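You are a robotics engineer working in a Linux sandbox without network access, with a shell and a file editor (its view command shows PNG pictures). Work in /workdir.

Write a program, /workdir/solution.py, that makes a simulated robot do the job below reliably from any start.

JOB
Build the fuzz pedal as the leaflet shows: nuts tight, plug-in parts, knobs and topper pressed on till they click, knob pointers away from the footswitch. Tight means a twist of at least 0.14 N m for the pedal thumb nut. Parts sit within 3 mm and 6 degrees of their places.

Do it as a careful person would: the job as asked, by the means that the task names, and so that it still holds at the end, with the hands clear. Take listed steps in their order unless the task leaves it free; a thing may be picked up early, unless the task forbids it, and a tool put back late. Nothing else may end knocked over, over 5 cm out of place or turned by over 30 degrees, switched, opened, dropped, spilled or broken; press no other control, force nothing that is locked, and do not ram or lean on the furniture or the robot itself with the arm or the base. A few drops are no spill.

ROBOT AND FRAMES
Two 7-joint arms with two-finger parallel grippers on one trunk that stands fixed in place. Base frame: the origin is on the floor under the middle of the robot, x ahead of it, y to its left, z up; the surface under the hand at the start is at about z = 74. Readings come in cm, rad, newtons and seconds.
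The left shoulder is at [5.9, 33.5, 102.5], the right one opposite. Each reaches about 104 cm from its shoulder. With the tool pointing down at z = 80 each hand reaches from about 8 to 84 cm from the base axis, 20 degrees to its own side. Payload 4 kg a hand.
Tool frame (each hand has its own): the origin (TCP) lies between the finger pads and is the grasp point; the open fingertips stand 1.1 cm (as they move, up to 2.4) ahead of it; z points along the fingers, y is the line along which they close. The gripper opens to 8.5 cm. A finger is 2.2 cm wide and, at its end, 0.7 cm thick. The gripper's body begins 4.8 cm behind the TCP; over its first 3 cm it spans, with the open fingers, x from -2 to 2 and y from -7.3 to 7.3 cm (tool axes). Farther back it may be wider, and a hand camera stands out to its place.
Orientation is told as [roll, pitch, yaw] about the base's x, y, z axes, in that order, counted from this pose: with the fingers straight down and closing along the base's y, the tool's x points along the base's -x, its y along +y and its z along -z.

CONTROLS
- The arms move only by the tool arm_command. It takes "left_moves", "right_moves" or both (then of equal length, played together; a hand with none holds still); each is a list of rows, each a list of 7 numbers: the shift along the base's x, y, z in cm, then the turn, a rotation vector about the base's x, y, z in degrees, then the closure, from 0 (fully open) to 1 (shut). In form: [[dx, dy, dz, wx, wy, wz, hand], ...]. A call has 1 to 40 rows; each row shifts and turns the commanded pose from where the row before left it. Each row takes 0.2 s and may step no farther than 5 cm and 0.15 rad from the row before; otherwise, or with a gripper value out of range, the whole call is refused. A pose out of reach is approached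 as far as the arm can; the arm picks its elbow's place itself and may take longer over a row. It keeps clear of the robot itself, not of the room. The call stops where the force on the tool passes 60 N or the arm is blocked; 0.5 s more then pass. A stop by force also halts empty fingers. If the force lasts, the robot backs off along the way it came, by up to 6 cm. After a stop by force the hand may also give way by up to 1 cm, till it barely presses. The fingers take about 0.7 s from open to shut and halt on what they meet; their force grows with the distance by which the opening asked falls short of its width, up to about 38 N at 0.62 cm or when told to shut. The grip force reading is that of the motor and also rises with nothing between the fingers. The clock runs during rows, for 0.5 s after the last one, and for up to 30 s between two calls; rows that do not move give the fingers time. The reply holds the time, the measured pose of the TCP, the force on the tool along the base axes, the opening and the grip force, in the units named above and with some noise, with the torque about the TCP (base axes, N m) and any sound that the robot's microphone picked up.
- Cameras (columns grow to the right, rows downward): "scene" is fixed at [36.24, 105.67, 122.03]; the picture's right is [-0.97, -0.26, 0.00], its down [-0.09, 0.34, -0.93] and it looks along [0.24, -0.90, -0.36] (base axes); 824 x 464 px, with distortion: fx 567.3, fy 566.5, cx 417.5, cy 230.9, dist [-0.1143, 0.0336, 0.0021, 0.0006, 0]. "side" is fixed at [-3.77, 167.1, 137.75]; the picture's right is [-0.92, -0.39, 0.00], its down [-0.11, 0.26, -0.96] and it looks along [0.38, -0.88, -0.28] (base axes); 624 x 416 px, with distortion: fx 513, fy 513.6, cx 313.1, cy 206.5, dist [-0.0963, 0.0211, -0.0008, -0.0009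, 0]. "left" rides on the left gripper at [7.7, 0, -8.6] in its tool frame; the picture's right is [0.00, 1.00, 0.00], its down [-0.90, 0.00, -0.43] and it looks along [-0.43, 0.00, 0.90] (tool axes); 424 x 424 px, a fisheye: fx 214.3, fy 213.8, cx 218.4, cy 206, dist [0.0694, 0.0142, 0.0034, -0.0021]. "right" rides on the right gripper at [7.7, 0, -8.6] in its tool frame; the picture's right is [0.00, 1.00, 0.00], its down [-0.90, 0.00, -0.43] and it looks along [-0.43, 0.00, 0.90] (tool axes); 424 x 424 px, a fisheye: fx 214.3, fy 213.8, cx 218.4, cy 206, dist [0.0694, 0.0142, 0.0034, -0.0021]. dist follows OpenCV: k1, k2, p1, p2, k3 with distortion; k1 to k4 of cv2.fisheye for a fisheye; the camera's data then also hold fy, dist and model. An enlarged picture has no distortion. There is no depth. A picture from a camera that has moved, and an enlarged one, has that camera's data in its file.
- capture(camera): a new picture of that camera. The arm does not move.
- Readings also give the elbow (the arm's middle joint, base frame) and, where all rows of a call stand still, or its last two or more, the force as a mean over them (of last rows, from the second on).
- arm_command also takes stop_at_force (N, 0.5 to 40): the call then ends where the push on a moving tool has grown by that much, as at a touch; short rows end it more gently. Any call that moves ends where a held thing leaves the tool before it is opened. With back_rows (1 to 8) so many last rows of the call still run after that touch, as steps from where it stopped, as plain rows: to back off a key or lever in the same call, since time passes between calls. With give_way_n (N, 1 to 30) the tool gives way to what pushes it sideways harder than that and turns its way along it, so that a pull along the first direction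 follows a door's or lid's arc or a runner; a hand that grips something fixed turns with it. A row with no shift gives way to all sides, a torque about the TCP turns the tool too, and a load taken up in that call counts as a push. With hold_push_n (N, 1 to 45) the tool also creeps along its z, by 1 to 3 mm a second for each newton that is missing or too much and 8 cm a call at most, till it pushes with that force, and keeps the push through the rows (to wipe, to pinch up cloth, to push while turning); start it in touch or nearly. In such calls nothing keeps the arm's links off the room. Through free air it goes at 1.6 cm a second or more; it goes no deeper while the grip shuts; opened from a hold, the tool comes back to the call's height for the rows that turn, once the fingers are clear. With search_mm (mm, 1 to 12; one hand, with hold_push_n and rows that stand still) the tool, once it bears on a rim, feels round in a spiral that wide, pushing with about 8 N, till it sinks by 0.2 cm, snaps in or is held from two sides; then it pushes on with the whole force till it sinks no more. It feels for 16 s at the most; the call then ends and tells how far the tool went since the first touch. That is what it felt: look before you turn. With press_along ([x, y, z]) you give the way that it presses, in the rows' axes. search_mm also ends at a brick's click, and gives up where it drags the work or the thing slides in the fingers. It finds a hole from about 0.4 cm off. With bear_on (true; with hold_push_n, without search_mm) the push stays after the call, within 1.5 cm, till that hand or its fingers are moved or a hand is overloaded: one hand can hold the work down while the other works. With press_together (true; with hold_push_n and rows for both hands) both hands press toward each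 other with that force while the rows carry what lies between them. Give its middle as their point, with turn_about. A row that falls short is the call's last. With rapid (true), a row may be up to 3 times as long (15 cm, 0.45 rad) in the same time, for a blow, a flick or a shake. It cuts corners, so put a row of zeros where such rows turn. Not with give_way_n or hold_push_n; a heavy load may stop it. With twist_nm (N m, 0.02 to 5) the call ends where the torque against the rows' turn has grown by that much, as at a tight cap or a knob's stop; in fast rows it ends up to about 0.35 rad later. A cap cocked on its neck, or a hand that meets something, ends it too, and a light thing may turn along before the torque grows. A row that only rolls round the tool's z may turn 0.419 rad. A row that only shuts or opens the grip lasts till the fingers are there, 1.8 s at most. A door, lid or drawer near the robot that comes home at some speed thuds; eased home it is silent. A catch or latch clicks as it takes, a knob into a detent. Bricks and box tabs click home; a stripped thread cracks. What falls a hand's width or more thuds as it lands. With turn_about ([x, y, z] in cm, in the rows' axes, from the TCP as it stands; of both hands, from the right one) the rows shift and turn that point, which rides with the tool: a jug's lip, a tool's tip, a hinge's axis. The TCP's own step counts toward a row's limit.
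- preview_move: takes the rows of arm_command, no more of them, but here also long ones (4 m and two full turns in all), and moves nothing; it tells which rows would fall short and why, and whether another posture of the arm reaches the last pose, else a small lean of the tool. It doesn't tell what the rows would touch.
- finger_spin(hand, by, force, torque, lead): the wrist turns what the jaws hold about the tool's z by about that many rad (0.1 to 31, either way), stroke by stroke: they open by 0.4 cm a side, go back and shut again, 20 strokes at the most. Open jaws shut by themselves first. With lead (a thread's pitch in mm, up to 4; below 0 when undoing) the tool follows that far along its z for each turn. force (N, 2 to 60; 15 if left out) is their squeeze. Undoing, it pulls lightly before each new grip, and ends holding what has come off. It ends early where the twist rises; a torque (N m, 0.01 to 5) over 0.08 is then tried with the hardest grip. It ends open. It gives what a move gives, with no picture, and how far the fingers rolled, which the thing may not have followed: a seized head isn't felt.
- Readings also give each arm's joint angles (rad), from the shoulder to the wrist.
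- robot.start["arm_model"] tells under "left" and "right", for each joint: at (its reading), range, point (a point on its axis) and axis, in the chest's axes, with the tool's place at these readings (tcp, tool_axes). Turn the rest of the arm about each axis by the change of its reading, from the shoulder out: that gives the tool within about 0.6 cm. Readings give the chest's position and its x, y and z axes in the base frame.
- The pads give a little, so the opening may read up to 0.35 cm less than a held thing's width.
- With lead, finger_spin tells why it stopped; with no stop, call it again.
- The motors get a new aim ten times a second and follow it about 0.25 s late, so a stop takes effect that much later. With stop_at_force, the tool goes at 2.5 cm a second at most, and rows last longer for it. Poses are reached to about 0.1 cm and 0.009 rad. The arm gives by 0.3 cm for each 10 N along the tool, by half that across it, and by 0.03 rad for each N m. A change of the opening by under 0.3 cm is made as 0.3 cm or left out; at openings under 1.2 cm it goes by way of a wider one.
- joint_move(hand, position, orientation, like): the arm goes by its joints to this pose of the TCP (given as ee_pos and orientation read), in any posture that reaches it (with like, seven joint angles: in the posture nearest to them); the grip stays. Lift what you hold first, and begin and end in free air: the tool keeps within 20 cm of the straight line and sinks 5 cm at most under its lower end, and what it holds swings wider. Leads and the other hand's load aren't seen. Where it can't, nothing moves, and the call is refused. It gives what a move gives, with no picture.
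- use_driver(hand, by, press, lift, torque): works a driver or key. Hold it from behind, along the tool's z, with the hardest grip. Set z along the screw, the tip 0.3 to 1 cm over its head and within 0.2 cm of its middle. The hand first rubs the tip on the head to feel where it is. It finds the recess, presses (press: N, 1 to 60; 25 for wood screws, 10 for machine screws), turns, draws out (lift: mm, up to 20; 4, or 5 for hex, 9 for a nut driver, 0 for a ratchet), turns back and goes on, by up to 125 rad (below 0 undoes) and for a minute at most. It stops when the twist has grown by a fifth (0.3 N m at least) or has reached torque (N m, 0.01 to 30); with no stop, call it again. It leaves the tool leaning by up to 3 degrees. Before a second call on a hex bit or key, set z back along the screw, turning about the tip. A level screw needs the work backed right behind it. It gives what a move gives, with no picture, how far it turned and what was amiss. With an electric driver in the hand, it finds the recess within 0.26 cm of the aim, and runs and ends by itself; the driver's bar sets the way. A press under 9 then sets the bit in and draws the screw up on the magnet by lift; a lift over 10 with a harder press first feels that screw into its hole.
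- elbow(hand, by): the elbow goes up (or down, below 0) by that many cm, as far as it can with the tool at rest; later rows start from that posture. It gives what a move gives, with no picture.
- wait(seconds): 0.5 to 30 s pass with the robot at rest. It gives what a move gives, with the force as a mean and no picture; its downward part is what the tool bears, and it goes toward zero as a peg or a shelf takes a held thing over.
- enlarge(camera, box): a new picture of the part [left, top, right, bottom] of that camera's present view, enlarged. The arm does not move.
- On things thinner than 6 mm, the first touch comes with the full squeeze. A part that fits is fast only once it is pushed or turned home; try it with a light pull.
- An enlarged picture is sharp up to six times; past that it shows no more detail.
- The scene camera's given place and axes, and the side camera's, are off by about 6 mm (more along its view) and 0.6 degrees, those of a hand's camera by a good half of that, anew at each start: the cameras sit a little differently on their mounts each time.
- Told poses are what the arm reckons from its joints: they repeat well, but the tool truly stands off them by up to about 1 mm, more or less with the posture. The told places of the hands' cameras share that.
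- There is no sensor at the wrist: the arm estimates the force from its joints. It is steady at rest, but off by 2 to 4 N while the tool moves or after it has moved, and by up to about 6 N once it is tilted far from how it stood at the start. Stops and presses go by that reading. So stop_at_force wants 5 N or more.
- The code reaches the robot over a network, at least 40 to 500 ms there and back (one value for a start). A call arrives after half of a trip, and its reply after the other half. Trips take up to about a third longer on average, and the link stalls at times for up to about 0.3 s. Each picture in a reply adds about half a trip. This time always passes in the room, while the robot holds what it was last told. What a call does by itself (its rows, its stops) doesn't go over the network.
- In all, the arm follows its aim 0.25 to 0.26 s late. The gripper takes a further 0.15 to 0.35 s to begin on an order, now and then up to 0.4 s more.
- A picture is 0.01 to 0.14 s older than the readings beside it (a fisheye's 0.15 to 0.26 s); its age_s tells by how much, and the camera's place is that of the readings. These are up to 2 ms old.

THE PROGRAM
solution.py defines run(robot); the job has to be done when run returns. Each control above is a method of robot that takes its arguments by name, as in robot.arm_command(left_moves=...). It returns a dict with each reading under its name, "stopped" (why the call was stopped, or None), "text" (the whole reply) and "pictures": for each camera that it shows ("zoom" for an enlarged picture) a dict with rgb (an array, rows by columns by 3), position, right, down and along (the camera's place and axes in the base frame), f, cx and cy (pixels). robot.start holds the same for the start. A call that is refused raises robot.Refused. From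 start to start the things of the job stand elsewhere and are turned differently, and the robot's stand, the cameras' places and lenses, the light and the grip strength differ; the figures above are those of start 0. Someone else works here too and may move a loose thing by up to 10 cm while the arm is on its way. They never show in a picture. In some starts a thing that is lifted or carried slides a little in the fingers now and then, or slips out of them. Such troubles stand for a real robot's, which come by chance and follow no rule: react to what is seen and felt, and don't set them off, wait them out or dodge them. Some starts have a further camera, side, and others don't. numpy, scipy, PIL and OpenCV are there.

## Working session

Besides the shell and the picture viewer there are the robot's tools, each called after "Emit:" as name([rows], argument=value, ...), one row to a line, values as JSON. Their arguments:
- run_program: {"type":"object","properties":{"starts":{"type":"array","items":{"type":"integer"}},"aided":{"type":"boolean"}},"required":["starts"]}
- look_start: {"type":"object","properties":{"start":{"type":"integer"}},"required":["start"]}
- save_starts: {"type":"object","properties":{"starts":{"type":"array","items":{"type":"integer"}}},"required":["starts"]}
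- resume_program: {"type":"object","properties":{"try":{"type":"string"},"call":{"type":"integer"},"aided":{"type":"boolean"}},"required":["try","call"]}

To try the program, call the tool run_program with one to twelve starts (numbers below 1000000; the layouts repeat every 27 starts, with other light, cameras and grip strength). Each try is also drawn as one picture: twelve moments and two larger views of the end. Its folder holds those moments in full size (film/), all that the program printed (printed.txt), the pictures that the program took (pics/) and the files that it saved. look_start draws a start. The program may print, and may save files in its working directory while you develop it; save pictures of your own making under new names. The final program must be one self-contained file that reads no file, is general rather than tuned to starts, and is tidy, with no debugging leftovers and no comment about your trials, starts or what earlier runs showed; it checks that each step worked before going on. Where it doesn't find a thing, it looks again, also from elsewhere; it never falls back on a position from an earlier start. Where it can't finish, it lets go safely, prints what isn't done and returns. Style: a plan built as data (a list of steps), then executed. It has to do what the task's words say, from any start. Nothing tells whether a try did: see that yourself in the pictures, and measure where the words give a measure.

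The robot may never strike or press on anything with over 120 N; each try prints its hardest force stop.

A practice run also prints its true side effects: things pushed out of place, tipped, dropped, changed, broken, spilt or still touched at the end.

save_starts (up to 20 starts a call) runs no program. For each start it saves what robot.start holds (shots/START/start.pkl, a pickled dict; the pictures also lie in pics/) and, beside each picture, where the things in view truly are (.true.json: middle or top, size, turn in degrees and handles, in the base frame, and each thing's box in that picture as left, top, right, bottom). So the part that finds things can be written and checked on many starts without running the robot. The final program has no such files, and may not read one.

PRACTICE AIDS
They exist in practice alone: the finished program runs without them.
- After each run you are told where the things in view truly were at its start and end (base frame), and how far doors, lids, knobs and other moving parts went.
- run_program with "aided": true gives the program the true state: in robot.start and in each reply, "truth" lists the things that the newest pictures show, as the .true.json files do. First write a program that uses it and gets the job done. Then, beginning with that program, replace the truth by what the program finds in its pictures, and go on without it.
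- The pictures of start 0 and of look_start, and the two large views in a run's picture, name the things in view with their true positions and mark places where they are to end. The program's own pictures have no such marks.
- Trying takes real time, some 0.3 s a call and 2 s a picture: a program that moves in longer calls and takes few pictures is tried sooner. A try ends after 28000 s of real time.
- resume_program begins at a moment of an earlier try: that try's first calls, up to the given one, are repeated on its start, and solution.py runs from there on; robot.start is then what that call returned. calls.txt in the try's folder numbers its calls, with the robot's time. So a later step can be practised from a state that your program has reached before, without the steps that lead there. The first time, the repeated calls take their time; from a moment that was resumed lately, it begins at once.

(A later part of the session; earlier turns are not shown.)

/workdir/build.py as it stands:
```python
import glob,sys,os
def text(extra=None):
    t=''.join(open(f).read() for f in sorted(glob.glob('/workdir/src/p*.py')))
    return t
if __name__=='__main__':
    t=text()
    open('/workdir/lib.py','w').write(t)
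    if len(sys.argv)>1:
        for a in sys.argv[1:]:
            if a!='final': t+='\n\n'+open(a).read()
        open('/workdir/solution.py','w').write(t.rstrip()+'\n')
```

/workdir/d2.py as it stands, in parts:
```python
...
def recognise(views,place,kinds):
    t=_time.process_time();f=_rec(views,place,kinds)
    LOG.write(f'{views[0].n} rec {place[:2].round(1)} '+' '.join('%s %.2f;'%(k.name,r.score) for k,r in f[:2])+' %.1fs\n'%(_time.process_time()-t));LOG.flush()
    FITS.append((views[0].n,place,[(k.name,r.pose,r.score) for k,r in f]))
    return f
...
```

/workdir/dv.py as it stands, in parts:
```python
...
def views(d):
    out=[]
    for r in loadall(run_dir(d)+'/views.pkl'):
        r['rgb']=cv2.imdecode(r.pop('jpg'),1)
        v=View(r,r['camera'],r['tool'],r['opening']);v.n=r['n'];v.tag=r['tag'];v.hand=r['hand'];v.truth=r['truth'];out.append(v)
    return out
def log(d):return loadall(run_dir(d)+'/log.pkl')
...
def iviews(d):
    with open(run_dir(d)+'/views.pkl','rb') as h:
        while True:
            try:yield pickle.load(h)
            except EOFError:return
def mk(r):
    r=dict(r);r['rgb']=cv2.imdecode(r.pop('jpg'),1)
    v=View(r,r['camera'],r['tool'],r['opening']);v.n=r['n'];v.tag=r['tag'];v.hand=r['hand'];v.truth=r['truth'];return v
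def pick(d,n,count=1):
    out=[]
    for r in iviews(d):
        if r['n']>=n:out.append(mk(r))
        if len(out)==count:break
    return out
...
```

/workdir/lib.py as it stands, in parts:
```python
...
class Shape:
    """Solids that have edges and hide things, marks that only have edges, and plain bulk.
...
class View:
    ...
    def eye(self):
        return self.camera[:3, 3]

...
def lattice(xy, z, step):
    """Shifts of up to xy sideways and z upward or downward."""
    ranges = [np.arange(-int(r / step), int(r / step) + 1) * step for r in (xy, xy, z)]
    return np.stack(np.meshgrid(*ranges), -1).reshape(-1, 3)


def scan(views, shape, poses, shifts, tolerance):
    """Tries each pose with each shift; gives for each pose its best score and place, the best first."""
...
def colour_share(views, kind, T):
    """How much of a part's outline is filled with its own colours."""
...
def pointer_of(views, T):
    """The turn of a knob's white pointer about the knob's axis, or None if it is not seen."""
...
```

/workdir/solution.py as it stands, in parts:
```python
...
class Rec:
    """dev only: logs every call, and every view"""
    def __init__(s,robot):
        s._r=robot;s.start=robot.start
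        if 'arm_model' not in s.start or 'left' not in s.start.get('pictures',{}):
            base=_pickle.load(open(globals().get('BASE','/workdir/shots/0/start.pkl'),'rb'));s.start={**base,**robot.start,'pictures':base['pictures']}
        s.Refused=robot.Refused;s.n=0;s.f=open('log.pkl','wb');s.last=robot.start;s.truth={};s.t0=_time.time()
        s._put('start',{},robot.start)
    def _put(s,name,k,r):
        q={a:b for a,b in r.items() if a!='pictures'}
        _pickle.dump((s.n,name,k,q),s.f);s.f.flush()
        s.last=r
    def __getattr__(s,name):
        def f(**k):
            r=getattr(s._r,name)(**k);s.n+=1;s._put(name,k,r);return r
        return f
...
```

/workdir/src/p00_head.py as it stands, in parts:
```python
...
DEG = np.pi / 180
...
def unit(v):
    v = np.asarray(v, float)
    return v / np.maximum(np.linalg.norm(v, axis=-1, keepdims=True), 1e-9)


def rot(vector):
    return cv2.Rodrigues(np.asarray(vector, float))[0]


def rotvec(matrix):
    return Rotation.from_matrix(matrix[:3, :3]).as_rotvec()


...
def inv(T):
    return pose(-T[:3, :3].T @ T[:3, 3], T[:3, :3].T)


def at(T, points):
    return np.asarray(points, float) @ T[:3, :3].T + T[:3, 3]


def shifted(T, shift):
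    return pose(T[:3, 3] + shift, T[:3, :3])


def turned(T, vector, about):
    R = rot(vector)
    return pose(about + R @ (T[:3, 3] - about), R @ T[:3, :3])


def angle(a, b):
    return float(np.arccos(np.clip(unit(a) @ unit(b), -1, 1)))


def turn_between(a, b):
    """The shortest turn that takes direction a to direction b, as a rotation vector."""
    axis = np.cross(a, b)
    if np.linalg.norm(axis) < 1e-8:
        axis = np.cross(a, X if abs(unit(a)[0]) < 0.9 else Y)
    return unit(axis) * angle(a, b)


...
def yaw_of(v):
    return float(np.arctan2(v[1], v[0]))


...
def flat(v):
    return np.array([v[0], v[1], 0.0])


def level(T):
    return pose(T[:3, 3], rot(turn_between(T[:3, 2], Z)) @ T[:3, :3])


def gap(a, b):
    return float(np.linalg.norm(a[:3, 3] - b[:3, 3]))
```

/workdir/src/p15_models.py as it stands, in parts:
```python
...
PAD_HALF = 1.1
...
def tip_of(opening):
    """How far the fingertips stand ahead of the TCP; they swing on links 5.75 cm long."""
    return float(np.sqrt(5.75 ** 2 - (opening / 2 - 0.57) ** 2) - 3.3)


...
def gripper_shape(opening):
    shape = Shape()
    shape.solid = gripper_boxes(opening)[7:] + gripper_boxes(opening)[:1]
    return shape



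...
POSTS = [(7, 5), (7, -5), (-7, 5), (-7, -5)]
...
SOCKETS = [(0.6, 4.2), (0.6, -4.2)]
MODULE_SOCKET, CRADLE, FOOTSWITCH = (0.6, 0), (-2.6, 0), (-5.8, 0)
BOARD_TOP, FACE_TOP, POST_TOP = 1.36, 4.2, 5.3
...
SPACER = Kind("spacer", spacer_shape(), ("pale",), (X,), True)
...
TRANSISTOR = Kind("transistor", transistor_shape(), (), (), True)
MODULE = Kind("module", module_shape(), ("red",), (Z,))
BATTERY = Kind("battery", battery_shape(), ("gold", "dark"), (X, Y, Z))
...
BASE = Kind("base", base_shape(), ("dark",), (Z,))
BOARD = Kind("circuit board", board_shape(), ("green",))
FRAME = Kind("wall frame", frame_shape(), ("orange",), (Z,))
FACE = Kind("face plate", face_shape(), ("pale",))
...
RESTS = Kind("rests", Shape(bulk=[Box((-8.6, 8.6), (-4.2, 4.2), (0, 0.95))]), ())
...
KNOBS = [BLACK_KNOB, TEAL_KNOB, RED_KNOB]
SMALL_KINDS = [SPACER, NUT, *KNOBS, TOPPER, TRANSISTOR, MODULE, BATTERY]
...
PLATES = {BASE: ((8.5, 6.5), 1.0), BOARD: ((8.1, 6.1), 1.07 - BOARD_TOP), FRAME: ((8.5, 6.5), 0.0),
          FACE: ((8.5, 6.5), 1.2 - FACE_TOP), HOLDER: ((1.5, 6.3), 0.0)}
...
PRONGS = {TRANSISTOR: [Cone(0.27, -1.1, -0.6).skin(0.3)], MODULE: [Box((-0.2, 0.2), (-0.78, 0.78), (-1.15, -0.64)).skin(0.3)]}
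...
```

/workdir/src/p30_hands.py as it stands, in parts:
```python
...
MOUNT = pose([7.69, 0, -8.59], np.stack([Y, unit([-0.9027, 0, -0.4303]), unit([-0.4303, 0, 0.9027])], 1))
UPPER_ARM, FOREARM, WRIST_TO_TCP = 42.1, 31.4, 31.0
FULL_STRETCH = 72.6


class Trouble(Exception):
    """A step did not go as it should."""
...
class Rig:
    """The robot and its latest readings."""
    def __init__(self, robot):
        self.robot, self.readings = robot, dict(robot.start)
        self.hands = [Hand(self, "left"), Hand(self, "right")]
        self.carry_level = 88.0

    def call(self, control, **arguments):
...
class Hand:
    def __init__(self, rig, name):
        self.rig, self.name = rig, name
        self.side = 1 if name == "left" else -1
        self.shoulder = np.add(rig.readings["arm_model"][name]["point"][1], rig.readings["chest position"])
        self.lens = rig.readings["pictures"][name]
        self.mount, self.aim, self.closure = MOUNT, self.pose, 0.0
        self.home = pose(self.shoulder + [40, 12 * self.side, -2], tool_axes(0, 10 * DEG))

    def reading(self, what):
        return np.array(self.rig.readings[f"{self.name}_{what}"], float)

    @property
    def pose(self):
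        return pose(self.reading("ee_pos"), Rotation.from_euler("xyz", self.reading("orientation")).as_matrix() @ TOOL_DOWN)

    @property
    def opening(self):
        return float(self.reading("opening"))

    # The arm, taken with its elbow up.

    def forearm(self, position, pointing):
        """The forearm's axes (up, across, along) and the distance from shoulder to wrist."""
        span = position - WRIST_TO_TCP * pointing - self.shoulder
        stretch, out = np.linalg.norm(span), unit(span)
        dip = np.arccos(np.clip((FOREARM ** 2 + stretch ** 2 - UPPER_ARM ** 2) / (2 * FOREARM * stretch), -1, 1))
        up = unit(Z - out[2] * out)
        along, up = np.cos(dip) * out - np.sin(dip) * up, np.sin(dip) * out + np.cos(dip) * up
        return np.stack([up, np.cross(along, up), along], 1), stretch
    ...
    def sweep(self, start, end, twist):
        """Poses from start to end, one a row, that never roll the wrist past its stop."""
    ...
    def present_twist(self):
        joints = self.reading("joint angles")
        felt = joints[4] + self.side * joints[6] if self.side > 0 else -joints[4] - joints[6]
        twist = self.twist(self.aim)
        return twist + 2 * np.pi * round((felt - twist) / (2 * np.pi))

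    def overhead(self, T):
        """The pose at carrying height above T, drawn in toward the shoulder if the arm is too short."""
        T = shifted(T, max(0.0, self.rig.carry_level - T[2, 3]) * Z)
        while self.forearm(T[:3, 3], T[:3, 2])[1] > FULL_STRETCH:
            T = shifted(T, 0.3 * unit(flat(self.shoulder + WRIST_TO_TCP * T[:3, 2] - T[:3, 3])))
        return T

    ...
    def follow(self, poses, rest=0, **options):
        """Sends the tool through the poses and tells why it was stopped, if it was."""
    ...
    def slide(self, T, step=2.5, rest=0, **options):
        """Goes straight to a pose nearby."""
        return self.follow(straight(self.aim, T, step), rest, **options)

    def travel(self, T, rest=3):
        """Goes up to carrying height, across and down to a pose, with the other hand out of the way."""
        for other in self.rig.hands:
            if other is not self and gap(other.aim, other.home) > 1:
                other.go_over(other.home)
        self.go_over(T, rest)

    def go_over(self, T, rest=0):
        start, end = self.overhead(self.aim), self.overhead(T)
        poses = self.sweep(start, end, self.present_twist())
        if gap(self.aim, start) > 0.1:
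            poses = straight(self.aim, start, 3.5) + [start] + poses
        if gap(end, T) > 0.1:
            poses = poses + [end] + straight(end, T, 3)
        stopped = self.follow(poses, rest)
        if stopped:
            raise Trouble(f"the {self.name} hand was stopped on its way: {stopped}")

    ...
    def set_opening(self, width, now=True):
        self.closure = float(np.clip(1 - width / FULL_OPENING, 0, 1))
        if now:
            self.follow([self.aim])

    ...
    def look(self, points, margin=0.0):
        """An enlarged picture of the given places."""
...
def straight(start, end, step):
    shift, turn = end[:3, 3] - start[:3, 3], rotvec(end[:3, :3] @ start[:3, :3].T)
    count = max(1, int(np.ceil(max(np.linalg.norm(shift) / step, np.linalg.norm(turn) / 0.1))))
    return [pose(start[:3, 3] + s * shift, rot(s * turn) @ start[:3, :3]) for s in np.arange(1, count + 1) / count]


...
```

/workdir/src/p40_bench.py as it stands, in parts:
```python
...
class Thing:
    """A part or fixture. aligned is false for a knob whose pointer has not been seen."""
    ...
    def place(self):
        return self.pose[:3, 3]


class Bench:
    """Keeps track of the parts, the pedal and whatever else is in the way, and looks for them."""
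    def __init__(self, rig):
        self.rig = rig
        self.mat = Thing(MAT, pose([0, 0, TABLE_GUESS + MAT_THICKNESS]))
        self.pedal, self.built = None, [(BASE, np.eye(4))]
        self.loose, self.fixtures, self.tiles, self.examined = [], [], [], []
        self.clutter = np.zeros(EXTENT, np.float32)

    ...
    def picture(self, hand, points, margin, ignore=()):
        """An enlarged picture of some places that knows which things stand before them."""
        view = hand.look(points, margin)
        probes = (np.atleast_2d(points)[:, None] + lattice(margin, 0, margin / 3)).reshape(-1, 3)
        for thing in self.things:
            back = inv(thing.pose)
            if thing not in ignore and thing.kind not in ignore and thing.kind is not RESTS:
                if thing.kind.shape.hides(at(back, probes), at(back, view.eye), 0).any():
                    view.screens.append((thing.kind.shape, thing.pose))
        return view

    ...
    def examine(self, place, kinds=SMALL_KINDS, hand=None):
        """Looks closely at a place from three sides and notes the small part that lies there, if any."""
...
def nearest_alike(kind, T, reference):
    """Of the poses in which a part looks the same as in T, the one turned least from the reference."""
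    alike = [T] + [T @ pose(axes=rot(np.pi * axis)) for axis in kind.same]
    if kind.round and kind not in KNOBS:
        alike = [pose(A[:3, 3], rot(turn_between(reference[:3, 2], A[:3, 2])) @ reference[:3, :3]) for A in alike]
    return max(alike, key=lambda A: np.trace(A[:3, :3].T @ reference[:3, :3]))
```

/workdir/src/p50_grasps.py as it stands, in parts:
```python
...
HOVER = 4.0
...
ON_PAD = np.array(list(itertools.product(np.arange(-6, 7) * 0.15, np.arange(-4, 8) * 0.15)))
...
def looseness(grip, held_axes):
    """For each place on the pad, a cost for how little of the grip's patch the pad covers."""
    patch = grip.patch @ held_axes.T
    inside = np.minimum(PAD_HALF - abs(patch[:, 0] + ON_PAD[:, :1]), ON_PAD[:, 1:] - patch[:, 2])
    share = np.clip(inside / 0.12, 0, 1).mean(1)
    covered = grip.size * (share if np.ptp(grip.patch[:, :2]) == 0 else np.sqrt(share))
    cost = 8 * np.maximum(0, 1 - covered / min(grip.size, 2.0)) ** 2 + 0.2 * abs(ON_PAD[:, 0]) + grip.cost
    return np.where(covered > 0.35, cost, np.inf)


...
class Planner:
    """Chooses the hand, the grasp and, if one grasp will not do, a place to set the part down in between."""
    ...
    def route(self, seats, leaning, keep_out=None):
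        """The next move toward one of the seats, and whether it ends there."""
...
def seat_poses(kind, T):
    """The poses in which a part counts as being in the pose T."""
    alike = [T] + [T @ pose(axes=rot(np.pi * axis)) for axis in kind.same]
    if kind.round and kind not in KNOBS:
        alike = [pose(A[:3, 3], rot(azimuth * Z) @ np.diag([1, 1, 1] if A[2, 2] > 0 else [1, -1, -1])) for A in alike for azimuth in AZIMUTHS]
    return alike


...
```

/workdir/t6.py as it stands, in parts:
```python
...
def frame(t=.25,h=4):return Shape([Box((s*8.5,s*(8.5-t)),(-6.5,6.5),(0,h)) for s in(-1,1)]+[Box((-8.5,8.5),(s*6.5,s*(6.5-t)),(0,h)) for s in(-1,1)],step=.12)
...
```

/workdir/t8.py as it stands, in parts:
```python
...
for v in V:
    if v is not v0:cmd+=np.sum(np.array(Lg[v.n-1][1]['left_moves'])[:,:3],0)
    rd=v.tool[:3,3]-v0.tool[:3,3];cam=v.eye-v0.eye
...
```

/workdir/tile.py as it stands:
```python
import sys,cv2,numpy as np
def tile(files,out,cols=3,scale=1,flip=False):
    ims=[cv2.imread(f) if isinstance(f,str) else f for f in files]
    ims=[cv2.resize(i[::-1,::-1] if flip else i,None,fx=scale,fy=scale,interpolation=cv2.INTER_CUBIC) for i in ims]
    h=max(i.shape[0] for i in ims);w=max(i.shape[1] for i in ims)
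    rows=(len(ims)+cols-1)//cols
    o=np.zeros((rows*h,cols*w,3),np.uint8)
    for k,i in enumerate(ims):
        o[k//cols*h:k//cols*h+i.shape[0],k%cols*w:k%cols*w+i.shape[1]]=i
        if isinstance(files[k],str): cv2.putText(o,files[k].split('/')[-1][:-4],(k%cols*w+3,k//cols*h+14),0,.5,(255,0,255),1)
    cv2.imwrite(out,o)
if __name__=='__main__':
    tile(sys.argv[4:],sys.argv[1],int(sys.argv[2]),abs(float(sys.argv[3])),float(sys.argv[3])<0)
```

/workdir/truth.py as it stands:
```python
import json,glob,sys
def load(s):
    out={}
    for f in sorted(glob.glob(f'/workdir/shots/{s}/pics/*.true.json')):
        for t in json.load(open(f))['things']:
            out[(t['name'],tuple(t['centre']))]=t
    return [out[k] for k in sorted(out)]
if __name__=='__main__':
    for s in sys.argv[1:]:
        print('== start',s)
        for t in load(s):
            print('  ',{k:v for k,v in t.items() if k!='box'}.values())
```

```bash
cd /workdir && python3 -c "
from dv import *
L=log('runs/015_start0')
import collections
print(L[-1][3].keys())
seen=set()
for n,name,k,r in L:
    t=[l for l in r['text'].split('\n') if not l.startswith(('t:','left_','right_','chest','left joints','right joints'))] if 'text' in r else []
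    s=(name,str(r.get('stopped'))[:60],' '.join(t)[:50])
    if s not in seen: seen.add(s);print(n,name,r.get('stopped'),'|',' '.join(t)[:300])
v=pick('runs/017_start1',30)[0];print(v.size)
"; tail -3 runs/017_start1/calls.txt | cut -c1-200; head -3 runs/015_start0/calls.txt | cut -c1-200; cat m5.py; python3 truth.py 1
```

```text
dict_keys(['stopped', 'text', 't', 'left_ee_pos', 'left_orientation', 'left_force', 'left_torque', 'left_opening', 'left_gripper_force', 'left_joint angles', 'left_elbow', 'right_ee_pos', 'right_orientation', 'right_force', 'right_torque', 'right_opening', 'right_gripper_force', 'right_joint angles', 'right_elbow', "left joints allow a turn about the tool's z of", 'chest position', 'chest axes', 'truth'])
0 start None | 
1 arm_command None | 
5 enlarge None | 1.06 times; it has an f, cx and cy of its own
10 enlarge None | 1.11 times; it has an f, cx and cy of its own
16 enlarge None | 1.16 times; it has an f, cx and cy of its own
26 enlarge None | 0.98 times; it has an f, cx and cy of its own
31 enlarge None | 1.07 times; it has an f, cx and cy of its own
[424 424]
142 312.5 s arm_command
143 316.6 s arm_command
144 316.8 s enlarge
1 1.8 s arm_command
2 6.9 s arm_command
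3 8.1 s arm_command
def run(robot):
    rig=Rig(Rec(robot));L,R=rig.hands;L.mount=FIXL@MOUNT;L.closure=1.
    off=(0,0,1.95)
    P=G([66.7,-2.5,81.4+.16+.93],0,20,off)
    def T_():snap(L,[72.5,-2.5,81],9,'x');tru(rig,'circuit','base')
    for d,yaw in(([0,.1],0),([.1,0],0),([0,.15],0),([0,-.07],.6),([-.1,0],-.6),([.07,.07],.3)):
        Q=turned(shifted(P,[*d,0]),yaw*DEG*Z,np.array([66.7,-2.5,0]))
        L.slide(shifted(Q,[0,0,.4]),rest=2);say(L,f'over {d} {yaw}',P)
        for k in range(3):
            wiggle(L,[72.5,-2.5,0],n=16);say(L,'wiggle',P)
            if L.pose[2,3]<P[2,3]-1.5:break
        T_()
        L.slide(shifted(L.aim,(P[2,3]+.4-L.aim[2,3])*Z),.5)
== start 1
   dict_values(['block battery', [82.8, -45.6, 75.9], [4.8, 2.6, 1.7], -105.0, 0, [75.1, 76.8]])
   dict_values(['board spacer', [53.9, -7.5, 75.7], [1.4, 1.4, 1.2], 99.0, 0, [75.1, 76.3]])
   dict_values(['board spacer', [54.3, 18.2, 75.7], [1.4, 1.4, 1.2], -134.0, 0, [75.1, 76.3]])
   dict_values(['board spacer', [59.3, 33.1, 74.6], [1.4, 1.4, 1.2], -89.0, 0, [74.0, 75.2]])
   dict_values(['board spacer', [72.5, 37.9, 74.6], [1.4, 1.4, 1.2], 140.0, 0, [74.0, 75.2]])
   dict_values(['clipping module', [51.7, -24.2, 75.1], [2.2, 1.2, 1.8], 146.0, 76, [73.9, 76.3]])
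   dict_values(['fuzz circuit board', [74.0, 4.5, 78.3], [12.2, 16.2, 4.7], -90.0, 0, [76.0, 80.7]])
   dict_values(['germanium transistor', [54.6, -34.2, 75.6], [1.0, 1.0, 1.7], -17.0, 90, [75.0, 76.2]])
   dict_values(['germanium transistor', [56.5, -4.0, 75.6], [1.0, 1.0, 1.7], 19.0, 90, [75.0, 76.2]])
   dict_values(['pedal base', [72.5, -12.5, 78.3], [13.0, 17.0, 6.3], -90.0, 0, [75.1, 81.4]])
   dict_values(['pedal face plate', [74.0, 20.5, 77.3], [13.0, 17.0, 2.8], -90.0, 1, [75.8, 78.8]])
   dict_values(['pedal thumb nut', [53.2, 0.6, 75.7], [2.1, 2.1, 1.2], -53.0, 0, [75.1, 76.3]])
   dict_values(['pedal thumb nut', [56.2, 12.8, 75.7], [2.1, 2.1, 1.2], 131.0, 0, [75.1, 76.3]])
   dict_values(['pedal thumb nut', [59.2, 7.7, 75.7], [2.1, 2.1, 1.2], 26.0, 0, [75.1, 76.3]])
   dict_values(['pedal thumb nut', [60.6, -12.1, 75.7], [2.1, 2.1, 1.2], -37.0, 0, [75.1, 76.3]])
   dict_values(['pedal wall frame', [73.5, -30.0, 77.1], [13.5, 17.0, 4.0], -90.0, 0, [75.1, 79.1]])
```

```bash
cd /workdir && python3 -c "
from dv import *
ims=[]
for s in (0,1,2,3,4,5,7,8):
    r=[r for r in iviews(f'runs/017_start{s}') if r['tag']=='leaflet']
    if r: ims.append(mk(r[-1]).rgb[...,::-1])
tile(ims[:6],'pics/a.png',3,1.2)
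"; grep -n "leaflet" runs/016_start0/printed.txt | head; grep -n "leaflet" d1.py
```

```text
40:    L.travel(L.viewpoint(np.array([95,0,85.]),np.array([70,5,105.])));TAG='leaflet';L.look([[90,-30,75],[90,30,75],[100,0,100]])
```

View /workdir/pics/a.png

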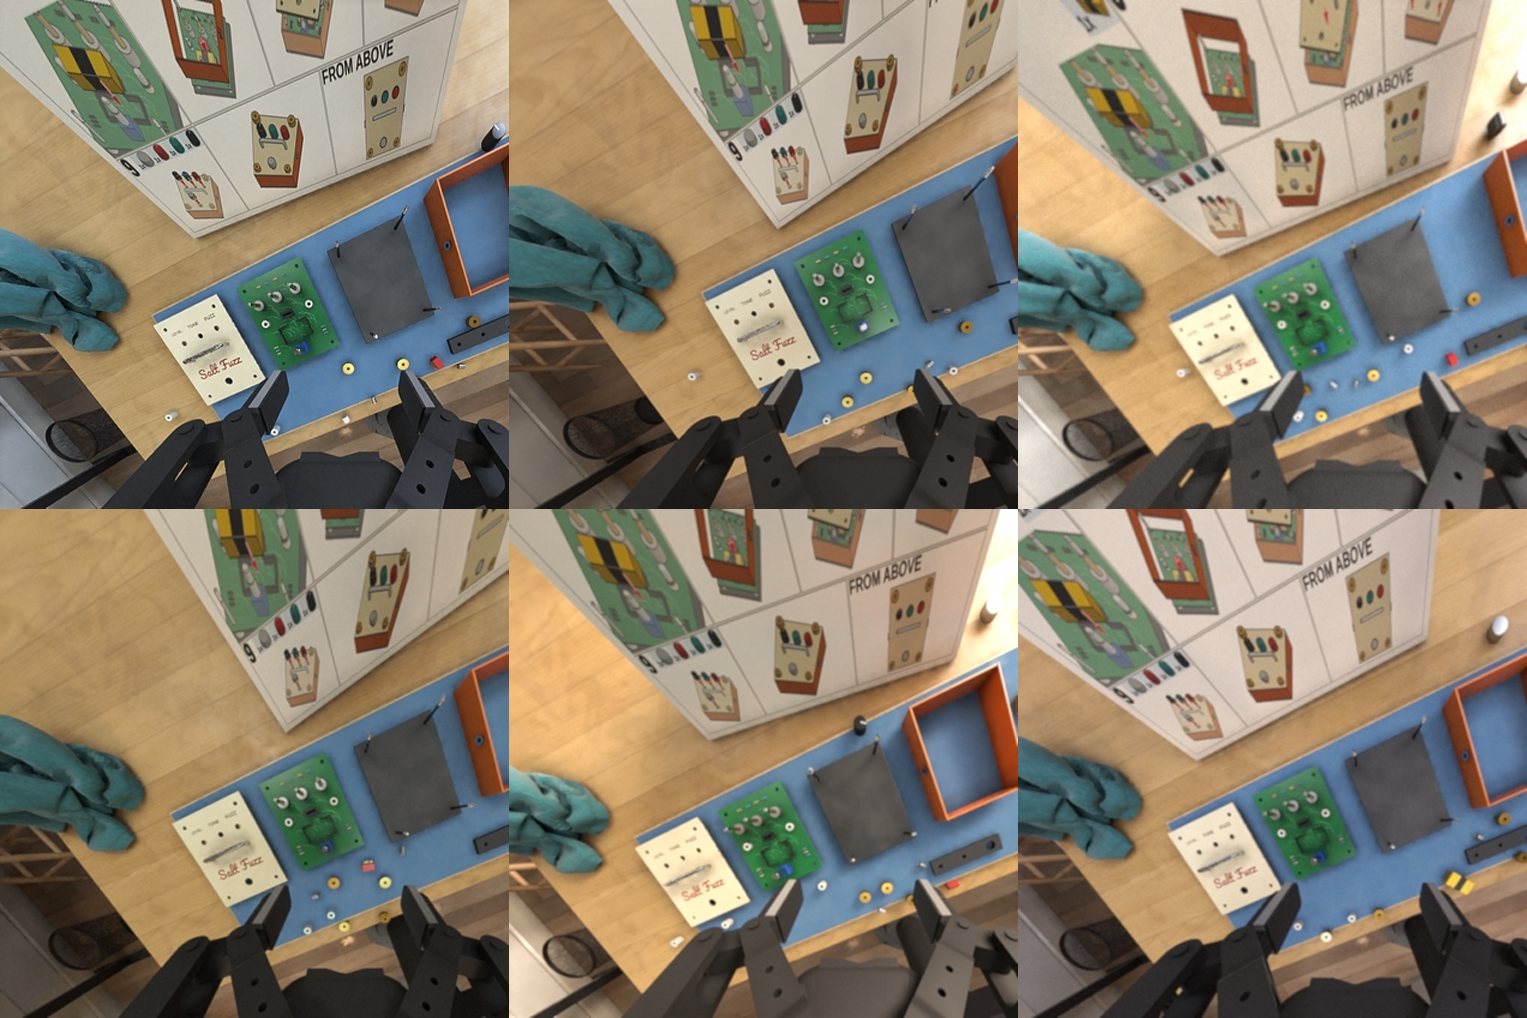

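```bash
cd /workdir && python3 - <<'EOF'
import re
p='src/p50_grasps.py';s=open(p).read()
s=s.replace('''    inside = np.minimum(PAD_HALF - abs(patch[:, 0] + ON_PAD[:, :1]), ON_PAD[:, 1:] - patch[:, 2])
    share = np.clip(inside / 0.12, 0, 1).mean(1)
    covered = grip.size * (share if np.ptp(grip.patch[:, :2]) == 0 else np.sqrt(share))
    cost = 8 * np.maximum(0, 1 - covered / min(grip.size, 2.0)) ** 2 + 0.2 * abs(ON_PAD[:, 0]) + grip.cost
''','''    inside = np.minimum(PAD_HALF - 0.15 - abs(patch[:, 0] + ON_PAD[:, :1]), ON_PAD[:, 1:] - patch[:, 2])
    share = np.clip(inside / 0.12, 0, 1).mean(1)
    covered = grip.size * (share if np.ptp(grip.patch[:, :2]) == 0 else np.sqrt(share))
    cost = 8 * np.maximum(0, 1 - covered / min(grip.size, 2.4)) ** 2 + 0.5 * ON_PAD[:, 0] ** 2 + grip.cost
''')
open(p,'w').write(s)
p='src/p30_hands.py';s=open(p).read()
s=s.replace('''        self.carry_level = 88.0
''','')
s=s.replace('''        self.mount, self.aim, self.closure = MOUNT, self.pose, 0.0
''','''        self.mount, self.aim, self.closure, self.load = MOUNT, self.pose, 0.0, None
''')
s=s.replace('''        T = shifted(T, max(0.0, self.rig.carry_level - T[2, 3]) * Z)
''','''        T = shifted(T, max(0.0, CARRY_LEVEL + 2 * self.burdened - T[2, 3]) * Z)
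''')
s=s.replace('''FULL_STRETCH = 72.6
''','''FULL_STRETCH = 72.6
CARRY_LEVEL = 88.0
''')
s=s.replace('''    # The arm, taken with its elbow up.
''','''    @property
    def burdened(self):
        return self.load is not None and self.load.kind in PLATES

    # The arm, taken with its elbow up.
''')
s=s.replace('''        poses = self.sweep(start, end, self.present_twist())
        if gap''','''        poses = straight(start, end, 2.5) if self.burdened else self.sweep(start, end, self.present_twist())
        if gap''')
open(p,'w').write(s)
EOF
cat > src/p60_builder.py <<'EOF'


# ---------------------------------------------------------------------------- handling parts

TOUCH = 6.0
DOWNWARD = [0, 0, -1]


@dataclass
class Load:
    """A part between the fingers; held is its pose in the tool's frame."""
    kind: Kind
    grip: Grip
    held: np.ndarray


def way_in(tool):
    """The direction from which the fingers come to a pose: upward, but square to the jaws."""
    jaw = tool[:3, 1]
    return unit(Z - jaw[2] * jaw)


class Handler:
    """Picks parts up and sets them down."""

    def __init__(self, rig):
        self.rig, self.bench = rig, Bench(rig)

    def descend(self, hand, T, force=TOUCH):
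        """Goes gently to a pose below and tells how far short of it a touch stopped the tool."""
        hand.slide(T, 0.5, stop_at_force=force)
        return float(hand.pose[2, 3] - T[2, 3])

    def steady(self, hand, T):
        """Goes to a pose nearby and takes out what the arm misses it by."""
        hand.slide(T, 1.5, rest=2)
        miss = T[:3, 3] - hand.pose[:3, 3]
        if np.linalg.norm(flat(miss)) > 0.05:
            hand.follow([shifted(hand.aim, flat(miss))], rest=2)

    def confirm(self, hand, thing):
        """Checks from above that a part still lies where it was, and touches up its pose."""
        shape, big = thing.kind.shape, thing.kind in PLATES
        view = self.bench.picture(hand, at(thing.pose, shape.skin) if big else thing.place, 1.0 + shape.radius * (not big), [thing])
        slack = (0.3, 0.3, 0.01, 0.005, 0.005, 0.1)
        result = fit([view], shape, fit([view], shape, thing.pose, 0.25, slack).pose, 0.08, slack)
        if result.points > 15:
            if result.score < 0.35 or colour_share([view], thing.kind, result.pose) < 0.15 * (not big):
                self.bench.loose.remove(thing)
                raise Trouble(f"the {thing.kind.name} is no longer where it was")
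            thing.pose = nearest_alike(thing.kind, result.pose, thing.pose)

    def pick_up(self, thing, move):
        hand = move.hand
        hand.set_opening(move.opening, now=False)
        tool = thing.pose @ inv(move.held)
        hand.travel(shifted(tool, HOVER * way_in(tool)))
        self.confirm(hand, thing)
        tool = thing.pose @ inv(move.held)
        self.steady(hand, shifted(tool, 2.2 * way_in(tool)))
        self.bench.loose.remove(thing)
        if self.descend(hand, shifted(hand.aim, -2.2 * way_in(tool))) > 0.25:
            raise Trouble(f"the fingers met something on their way to the {thing.kind.name}")
        hand.set_opening(0)
        if not -0.45 < hand.opening - move.grip.width < 0.25:
            raise Trouble(f"the fingers did not get the {thing.kind.name}")
        hand.load = Load(thing.kind, move.grip, centred(inv(hand.pose) @ thing.pose, move.grip))
        stopped = hand.slide(shifted(hand.aim, 2.5 * Z), 0.9)
        if stopped:
            raise Trouble(f"the {thing.kind.name} did not come up: {stopped}")

    def look_at_load(self, hand):
        """Finds out from a picture how the part really sits between the fingers."""
        load = hand.load
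        shape = load.kind.shape
        view = hand.look(at(hand.pose @ load.held, shape.skin), 0.7)
        view.camera, view.screens = hand.mount, [(gripper_shape(hand.opening), np.eye(4))]
        pivot = at(load.held, load.grip.middle)
        slack = (0.2, 0.05, 0.2, 0.02, 0.1, 0.02)
        result = fit([view], shape, fit([view], shape, load.held, 0.15, slack).pose, 0.06, slack, load.held)
        if result.score < 0.5:
            turns = np.arange(-30, 31, 3) * DEG / (4 if hand.burdened else 1)
            shifts = lattice(0.8, 0, 0.06)[:, [0, 2, 1]]
            start = scan([view], shape, [turned(load.held, a * Y, pivot) for a in turns], shifts, 0.08)[0][1]
            result = max(result, fit([view], shape, start, 0.12, slack), key=lambda each: each.score)
        if result.score < 0.35:
            raise Trouble(f"the {load.kind.name} is not to be seen between the fingers")
        load.held = nearest_alike(load.kind, result.pose, load.held)
        turn = pointer_of([view], load.held) if load.kind in KNOBS else None
        if turn is not None:
            load.held = load.held @ pose(axes=rot(turn * Z))

    def let_go(self, hand):
        """Opens the fingers a little and lifts them clear."""
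        hand.set_opening(max(hand.opening + 0.75, 1.25))
        hand.load = None
        hand.slide(shifted(hand.aim, 2.5 * way_in(hand.aim)), 0.9)

    def set_down(self, hand, T):
        """Lays the held part down in the pose T and looks how it has come to rest."""
        kind = hand.load.kind
        hand.travel(shifted(T @ inv(hand.load.held), HOVER * Z))
        self.look_at_load(hand)
        tool = T @ inv(hand.load.held)
        hand.slide(shifted(tool, Z))
        self.descend(hand, shifted(tool, -0.15 * Z))
        self.let_go(hand)
        return self.bench.examine(T[:3, 3], [kind], hand)


def centred(held, grip):
    """A part's pose in the tool once the pads have squared it up between them."""
    jaw = held[:3, :3] @ grip.jaw
    held = turned(held, turn_between(jaw, np.sign(jaw[1]) * Y), at(held, grip.middle))
    return shifted(held, -at(held, grip.middle)[1] * Y)


# ---------------------------------------------------------------------------- building the pedal

@dataclass
class Step:
    """One line of the plan. seat is the part's place in the pedal, lead_in how far above it the two first meet."""
    action: str
    kind: Kind = None
    seat: tuple = (0, 0, 0)
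    lead_in: float = 0.0


class Builder(Handler):
    """Carries out the steps of the plan."""

    def seat_of(self, step):
        return self.bench.pedal @ pose(step.seat)

    def choose(self, step, seats, leaning):
        """Of the parts of a kind the handiest one, its next move and whether that ends at the seat."""
        things = [thing for thing in self.bench.loose if thing.kind is step.kind]
        if not things:
            raise Trouble(f"no {step.kind.name} is to be seen")
        for thing in sorted(things, key=lambda thing: gap(thing.pose, seats[0])):
            move, final = Planner(self.bench, thing).route(seats, leaning)
            if move:
                return thing, move, final
        raise Trouble(f"there is no way to take hold of the {step.kind.name}")

    def fetch(self, step, leaning=in_good_view, spare=0.0):
        """Gets a part into a hand in such a way that it can go to its seat."""
        for _ in range(5):
            seats = seat_poses(step.kind, shifted(self.seat_of(step), spare * Z))
            thing, move, final = self.choose(step, seats, leaning)
            if final and step.kind in PLATES:
                move.hand.set_opening(move.opening, now=False)
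                move.hand.travel(shifted(move.target @ inv(move.held), (step.lead_in + 2) * Z))
                self.sight_pedal(move.hand)
            self.pick_up(thing, move)
            if final:
                return move
            self.set_down(move.hand, move.target)
        raise Trouble(f"the {step.kind.name} does not come to lie the right way")

    def sight_pedal(self, hand, place=None):
        """Measures the pedal's pose afresh from where the hand is, with a closer look at a place in it."""
        bench = self.bench
        host = [kind for kind, _ in bench.built if kind in SIGHTS][-1]
        views = [bench.picture(hand, at(bench.pedal, host.shape.skin), 0.8, [host, BASE])]
        if place is not None:
            views.append(bench.picture(hand, at(bench.pedal, place), 2.5, [host, BASE]))
        slack, shape = (0.5, 0.5, 0.1, 0.002, 0.002, 0.1), SIGHTS[host]
        result = fit(views, shape, fit(views, shape, bench.pedal, 0.3, slack).pose, 0.08, slack)
        if result.score < 0.4:
            raise Trouble("the pedal is no longer where it was")
        bench.pedal = level(result.pose)

    def line_up(self, step, move):
        """Brings the held part over its seat; gives the tool's pose with the part seated."""
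        hand, load = move.hand, move.hand.load
        planned = nearest_alike(step.kind, self.seat_of(step), move.target)
        top = max(at(thing.pose, thing.kind.shape.skin)[:, 2].max() for thing in self.bench.in_pedal)
        rise = top + 1.0 - at(planned, np.concatenate([step.kind.shape.skin] + PRONGS.get(step.kind, [])))[:, 2].min()
        over = shifted(planned @ inv(load.held), rise * Z)
        if hand.burdened:
            hand.travel(over)
        else:
            hand.travel(shifted(over, -2.2 * unit(flat(over[:3, 0]))))
            self.sight_pedal(hand, np.add(step.seat, step.lead_in * Z))
        self.look_at_load(hand)
        tool = nearest_alike(step.kind, self.seat_of(step), hand.pose @ load.held) @ inv(load.held)
        hand.slide(shifted(tool, rise * Z))
        if rise > step.lead_in + 1.5:
            if self.descend(hand, shifted(tool, (step.lead_in + 0.4) * Z), 8) > 0.3:
                raise Trouble(f"the {step.kind.name} met something on its way to its seat")
        self.steady(hand, shifted(tool, (step.lead_in + 0.4) * Z))
        return tool

    def wiggle(self, hand, radius, push=TOUCH):
        """Presses the held part down lightly while moving it about, so that it finds its way."""
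        start, middle = hand.aim, (hand.aim @ hand.load.held)[:3, 3]
        poses = []
        for k in range(1, 17):
            swing = min(1, k / 3, (16 - k) / 3)
            T = turned(start, swing * 0.4 * DEG * np.sin(0.53 * k) * Z, middle)
            poses.append(shifted(T, swing * radius * np.array([np.sin(1.31 * k), np.sin(0.83 * k), 0])))
        hand.follow(poses, hold_push_n=push, press_along=DOWNWARD)

    def work_in(self, hand, tool, enough):
        """Lowers the held part till the tool is within enough of the given pose."""
        for radius in (0.1, 0.15, 0.15, 0.2, 0.25, 0.2):
            if self.descend(hand, shifted(hand.aim, (tool[2, 3] - hand.aim[2, 3]) * Z)) < enough:
                return
            self.wiggle(hand, radius)
            if hand.pose[2, 3] - tool[2, 3] < enough:
                return
        raise Trouble(f"the {hand.load.kind.name} does not go into its seat")

    def record(self, step):
        self.bench.built.append((step.kind, pose(step.seat)))

    def lay(self, step):
        """Lowers a part onto its posts or into its place and lets go."""
        spare = 0.5 if step.kind is SPACER else 0.0
        move = self.fetch(step, spare=spare)
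        tool = self.line_up(step, move)
        self.work_in(move.hand, shifted(tool, spare * Z), 0.2)
        self.let_go(move.hand)
        self.record(step)

    def plug(self, step):
        """Sets a part into its seat and presses till it clicks."""
        move = self.fetch(step)
        hand = move.hand
        tool = self.line_up(step, move)
        self.work_in(hand, tool, step.lead_in - 0.2)
        for push in (15, 30, 45):
            hand.follow([], 6, hold_push_n=push, press_along=DOWNWARD)
            if "click" in self.rig.readings["text"]:
                break
        self.let_go(hand)
        self.record(step)


SIGHTS = {BASE: BASE.shape,
          BOARD: Shape(BOARD.shape.solid[:9] + BASE.shape.solid[1:5], BOARD.shape.drawn[9:], BOARD.shape.solid[9:], step=0.12),
          FACE: Shape(FACE.shape.solid[:1], FACE.shape.drawn[1:], FACE.shape.solid[1:], step=0.12)}

PLAN = [*(Step("lay", SPACER, (*xy, 0.6), POST_TOP) for xy in POSTS),
        Step("lay", BOARD, lead_in=POST_TOP - 1.2),
        Step("plug", MODULE, (*MODULE_SOCKET, 2.61), 0.5),
        *(Step("plug", TRANSISTOR, (*xy, 2.56), 0.5) for xy in SOCKETS),
        Step("lay", BATTERY, (*CRADLE, 2.21), 0.6),
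        Step("lay", FRAME, lead_in=1.4),
        Step("lay", FACE, lead_in=1.9)]
EOF
python3 - <<'EOF'
p='/workdir/src/p40_bench.py';s=open(p).read()
s=s.replace('''    @property
    def things(self):
        in_pedal = [] if self.pedal is None else [Thing(kind, self.pedal @ seat) for kind, seat in self.built]
        return self.loose + self.fixtures + in_pedal
''','''    @property
    def in_pedal(self):
        return [] if self.pedal is None else [Thing(kind, self.pedal @ seat) for kind, seat in self.built]

    @property
    def things(self):
        return self.loose + self.fixtures + self.in_pedal
''')
s=s.replace('''        view = hand.look(points, margin)
        probes = (np.atleast_2d(points)[:, None] + lattice(margin, 0, margin / 3)).reshape(-1, 3)
        for thing in self.things:
''','''        view, points = hand.look(points, margin), np.atleast_2d(points)
        probes = points if len(points) > 1 else points + lattice(margin, 0, margin / 3)
        if hand.load:
            view.screens.append((hand.load.kind.shape, view.tool @ hand.load.held))
        for thing in self.things:
''')
open(p,'w').write(s)
p='/workdir/src/p60_builder.py';s=open(p).read()
s=s.replace('''SIGHTS = {BASE: BASE.shape,
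          BOARD: Shape(BOARD.shape.solid[:9] + BASE.shape.solid[1:5], BOARD.shape.drawn[9:], BOARD.shape.solid[9:], step=0.12),
          FACE: Shape(FACE.shape.solid[:1], FACE.shape.drawn[1:], FACE.shape.solid[1:], step=0.12)}
''','''SIGHTS = {kind: Shape(marks=kind.shape.drawn + posts, bulk=kind.shape.solid + posts, step=0.12)
          for kind, posts in ((BASE, []), (BOARD, BASE.shape.drawn[1:]), (FACE, BASE.shape.drawn[1:]))}
''')
open(p,'w').write(s)
EOF
cat > rec.py <<'EOF'
import pickle as _pickle, time as _time, sys as _s
np.set_printoptions(precision=3,suppress=True,linewidth=200)
class Enough(BaseException):pass
DEV=open('dev.txt','w')
def dbg(*a):
    print(*a,file=DEV);DEV.flush()
class Rec:
    """dev only: logs every call, and every view"""
    def __init__(s,robot,n0=0,cap=3000):
        s._r=robot;s.start=robot.start;s.cap=cap
        if 'arm_model' not in s.start or 'left' not in s.start.get('pictures',{}):
            base=_pickle.load(open(globals().get('BASE_PKL','/workdir/shots/0/start.pkl'),'rb'));s.start={**base,**robot.start,'pictures':base['pictures']}
        s.Refused=robot.Refused;s.n=n0;s.f=open('log.pkl','wb');s.last=robot.start;s.truth={};s.t0=_time.time()
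        s._put('start',{},robot.start)
    def _put(s,name,k,r):
        q={a:b for a,b in r.items() if a!='pictures'}
        _pickle.dump((s.n,name,k,q),s.f);s.f.flush()
        s.last=r
    def __getattr__(s,name):
        def f(**k):
            if _time.time()-s.t0>s.cap:raise Enough()
            r=getattr(s._r,name)(**k);s.n+=1;s._put(name,k,r)
            if name!='enlarge':
                h=k.get('hand') or ('left' if 'left_moves' in k else 'right')
                fr=_s._getframe(1);names=[]
                while fr and len(names)<3:
                    if fr.f_code.co_name not in('call','follow','slide','go_over','wrapped'):names.append(fr.f_code.co_name)
                    fr=fr.f_back
                snd=' '.join(l for l in r['text'].split('\n') if not l.startswith(('t:','left_','right_','chest','left joints','right joints')))
                dbg(f"  {s.n} t{r['t']:.0f} {'<'.join(names[:2])} {h[0]}",np.array(r[h+'_ee_pos']),'F',np.array(r[h+'_force']),'w',r[h+'_opening'],snd.replace("the force on the tool changed by as much as was asked; the commanded pose now lies on the row's line, as far along as the tool got",'FORCE')[:300])
            return r
        return f
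_views=open('views.pkl','wb')
_look=Hand.look
def _rlook(self,*a,**k):
    v=_look(self,*a,**k);r=self.rig.robot
    v.n=r.n;fr=_s._getframe(1)
    while fr.f_code.co_name in('picture','pictures'):fr=fr.f_back
    _pickle.dump(dict(n=r.n,hand=self.name,tag=globals().get('TAG') or fr.f_code.co_name,camera=v.camera,tool=v.tool,opening=v.opening,f=v.f,cx=v.centre[0],cy=v.centre[1],truth=r.last.get('truth'),jpg=cv2.imencode('.png',v.rgb)[1]),_views);_views.flush()
    return v
Hand.look=_rlook
KIND={k.name:k for k in SMALL_KINDS+list(PLATES)+[RESTS]}
_fits=open('fits.pkl','wb');_fit=fit
def fit(views,shape,T,*a,**k):
    r=_fit(views,shape,T,*a,**k);who=_s._getframe(1).f_code.co_name
    if who in WATCH:
        name=[n for n,kk in KIND.items() if kk.shape is shape]+['S:'+kk.name for kk,sh in SIGHTS.items() if sh is shape]+['?']
        _pickle.dump(dict(n=[v.n for v in views],who=who,shape=name[0],T0=T,T=r.pose,score=r.score,tool=who=='look_at_load'),_fits);_fits.flush()
        dbg(f'  {views[-1].n} fit {who} {name[0]} {r.score:.2f} n{r.points} d',r.pose[:3,3]-T[:3,3],'r',(rotvec(r.pose[:3,:3]@T[:3,:3].T)/DEG).round(1),'at',r.pose[:3,3])
    return r
WATCH={'confirm','look_at_load','sight_pedal','check_seated'}
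_rec=recognise
def recognise(views,place,kinds):
    t=_time.process_time();f=_rec(views,place,kinds)
    dbg(f'  {views[0].n} rec {place[:2].round(1)} '+' '.join('%s %.2f t%d;'%(k.name,r.score,angle(r.pose[:3,2],Z)/DEG) for k,r in f[:2])+' %.1fs'%(_time.process_time()-t))
    return f
def tilt_of(R):return round(np.arcsin(R[2,0])/DEG)
def az_of(R):return round(yaw_of(np.cross(R[:,1],Z)*-1)/DEG)
def desc(m,T):
    a=(T@inv(m.held))[:3,:3];b=(m.target@inv(m.held))[:3,:3];g=at(m.held,m.grip.middle)
    return f'{m.hand.name[0]} c{m.cost:.1f} {az_of(a)}/{tilt_of(a)}>{az_of(b)}/{tilt_of(b)} ({g[0]:.2f},{tip_of(m.grip.width)-g[2]:.2f}) w{m.grip.width:.2f}'
_pick=Handler.pick_up
def _rpick(self,thing,move):
    dbg('PICK',thing.kind.name,thing.place,'t%.0f'%(angle(thing.pose[:3,2],Z)/DEG),desc(move,thing.pose),'->',move.target[:3,3],'t%.0f'%(angle(move.target[:3,2],Z)/DEG))
    return _pick(self,thing,move)
Handler.pick_up=_rpick
def save_state(b,i):
    B=b.bench
    _pickle.dump(dict(n=b.rig.robot.n,i=i,mounts=[h.mount for h in b.rig.hands],aims=[h.aim for h in b.rig.hands],closures=[h.closure for h in b.rig.hands],mat=B.mat.pose,pedal=B.pedal,built=[(k.name,T) for k,T in B.built],
        loose=[(t.kind.name,t.pose,t.aligned) for t in B.loose],fixtures=[(t.kind.name,t.pose) for t in B.fixtures],clutter=B.clutter.astype(np.float16),
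        extra={k:v for k,v in vars(b).items() if k not in('rig','bench')}),open(f'state{i}.pkl','wb'))
    dbg(f'STATE {i} call {b.rig.robot.n} real {_time.time()-b.rig.robot.t0:.0f} cpu {_time.process_time():.0f}')
def load_state(b,f):
    S=_pickle.load(open(f,'rb'));B=b.bench
    for k,h in enumerate(b.rig.hands):
        h.mount=S['mounts'][k]
        if 'aims' in S:h.aim=S['aims'][k];h.closure=S['closures'][k]
    B.mat.pose=S['mat'];B.pedal=S['pedal'];B.clutter=S['clutter'].astype(np.float32)
    B.loose=[Thing(KIND[n],T,a) for n,T,a in S['loose']];B.fixtures=[Thing(KIND[n],T) for n,T in S['fixtures']]
    if 'built' in S:B.built=[(KIND[n],T) for n,T in S['built']]
    vars(b).update(S.get('extra',{}))
    return S
def tru(rig,*names):
    for t in rig.readings.get('truth') or []:
        if any(n in t['name'] for n in names):dbg('   T',t['name'],t['centre'],t['yaw'],t['tilt'])
EOF
cat > r1.py <<'EOF'
BASE_PKL='/workdir/shots/1/start.pkl'
def run(robot):
    b=Builder(Rig(Rec(robot,144)));load_state(b,'/workdir/runs/017_start1/stock.pkl')
    for i,step in enumerate(PLAN[:6]):
        dbg('== step',i,step.action,step.kind.name)
        getattr(b,step.action)(step);save_state(b,i+1)
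EOF
python3 build.py rec.py r1.py && python3 off.py runs/017_start1
```

```text
== runs/017_start1
spacer t180: r c1.6 45/30>0/30 (-0.75,0.30) 2s
spacer t0: l c1.3 -15/40>-45/40 (-0.60,0.45) 2s
spacer t0: r c1.1 60/5>114/5 (0.00,0.30) 2s
spacer t0: r c1.0 135/0>-99/0 (0.00,0.45) 2s
circuit bo t0: r c0.9 0/10>0/10 (0.00,0.15) 0s
module t75: l c6.4 56/-32>0/38 (0.30,-0.45) 13s
transistor t90: l c0.0 -71/0>75/0 (0.00,0.15) stage(59,22) t90; l c5.2 75/-55>-75/35 (0.60,0.00) 34s
transistor t90: r c0.0 73/0>-91/0 (0.30,0.15) stage(60,-38) t90; r c5.2 -91/-55>59/35 (0.60,0.00) 37s
battery t0: r c2.3 -14/15>0/15 (0.15,-0.30) 0s
wall frame t0: r c0.6 0/10>0/10 (0.15,0.90) 1s
face plate t0: l c0.9 -90/14>-90/14 (0.00,1.05) 1s
thumb nut t0: r c0.2 90/0>15/0 (0.00,0.45) 3s
thumb nut t0: NONE 2s
thumb nut t0: l c0.1 -15/0>-15/0 (0.00,0.45) 2s
thumb nut t0: r c0.1 60/0>-94/0 (0.00,0.45) 3s
topper t180: r c2.6 0/55>49/-29 (-0.75,0.15) stage(60,-38) t96; r c1.7 -131/-50>-11/46 (0.15,0.45) 30s
black knob t0: r c1.3 -15/30>45/30 (-0.60,0.45) 1s
teal knob t0: r c3.1 90/-5>26/-5 (0.60,0.45) 2s
red knob t0: r c0.7 -60/5>-50/5 (-0.15,0.60) 2s
```

Emit:
resume_program(try="017_start1", call=144, aided=true)

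```text
start 1: the program ran to its end; ended at 541 s after 111 calls; force stops 0; side effects: none; picture: runs/018_start1/film.png
truly, at the start (base frame, cm): pedal base middle [72.5, -12.5, 78.3], turned -90.0 degrees; board spacer middle [72.5, 37.9, 74.6], turned 140.0 degrees; board spacer middle [59.3, 33.1, 74.6], turned -89.0 degrees; board spacer middle [54.3, 18.2, 75.7], turned -134.0 degrees; board spacer middle [53.9, -7.5, 75.7], turned 99.0 degrees; fuzz circuit board middle [74.0, 4.5, 78.3], turned -90.0 degrees; block battery middle [82.8, -45.6, 75.9], turned -105.0 degrees; pedal wall frame middle [73.5, -30.0, 77.1], turned -90.0 degrees; pedal face plate middle [74.0, 20.5, 77.3], turned -90.0 degrees; germanium transistor middle [56.5, -4.0, 75.6], turned 19.0 degrees; germanium transistor middle [54.6, -34.2, 75.6], turned -17.0 degrees; clipping module middle [51.7, -24.2, 75.1], turned 146.0 degrees; pedal thumb nut middle [59.2, 7.7, 75.7], turned 26.0 degrees; pedal thumb nut middle [60.6, -12.1, 75.7], turned -37.0 degrees; pedal thumb nut middle [56.2, 12.8, 75.7], turned 131.0 degrees; pedal thumb nut middle [53.2, 0.6, 75.7], turned -53.0 degrees
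truly, at the end (base frame, cm): pedal base middle [72.5, -12.6, 78.3], turned -90.0 degrees; board spacer middle [65.5, -17.5, 76.8], turned 136.0 degrees; board spacer middle [65.6, -7.6, 76.8], turned -170.0 degrees; board spacer middle [79.5, -17.6, 76.8], turned -69.0 degrees; board spacer middle [79.6, -7.6, 76.8], turned 128.0 degrees; fuzz circuit board middle [72.5, -12.5, 79.7], turned -90.0 degrees; block battery middle [82.8, -45.6, 75.9], turned -105.0 degrees; pedal wall frame middle [73.5, -30.0, 77.1], turned -90.0 degrees; pedal face plate middle [74.0, 20.5, 77.3], turned -90.0 degrees; germanium transistor middle [56.5, -4.0, 75.6], turned 19.0 degrees; germanium transistor middle [54.6, -34.2, 75.6], turned -17.0 degrees; clipping module middle [73.2, -12.6, 78.6], turned 90.0 degrees; pedal thumb nut middle [59.2, 7.7, 75.7], turned 26.0 degrees; pedal thumb nut middle [60.6, -12.1, 75.7], turned -37.0 degrees; pedal thumb nut middle [56.2, 12.8, 75.7], turned 131.0 degrees; pedal thumb nut middle [53.3, 0.6, 75.7], turned -53.0 degrees
```

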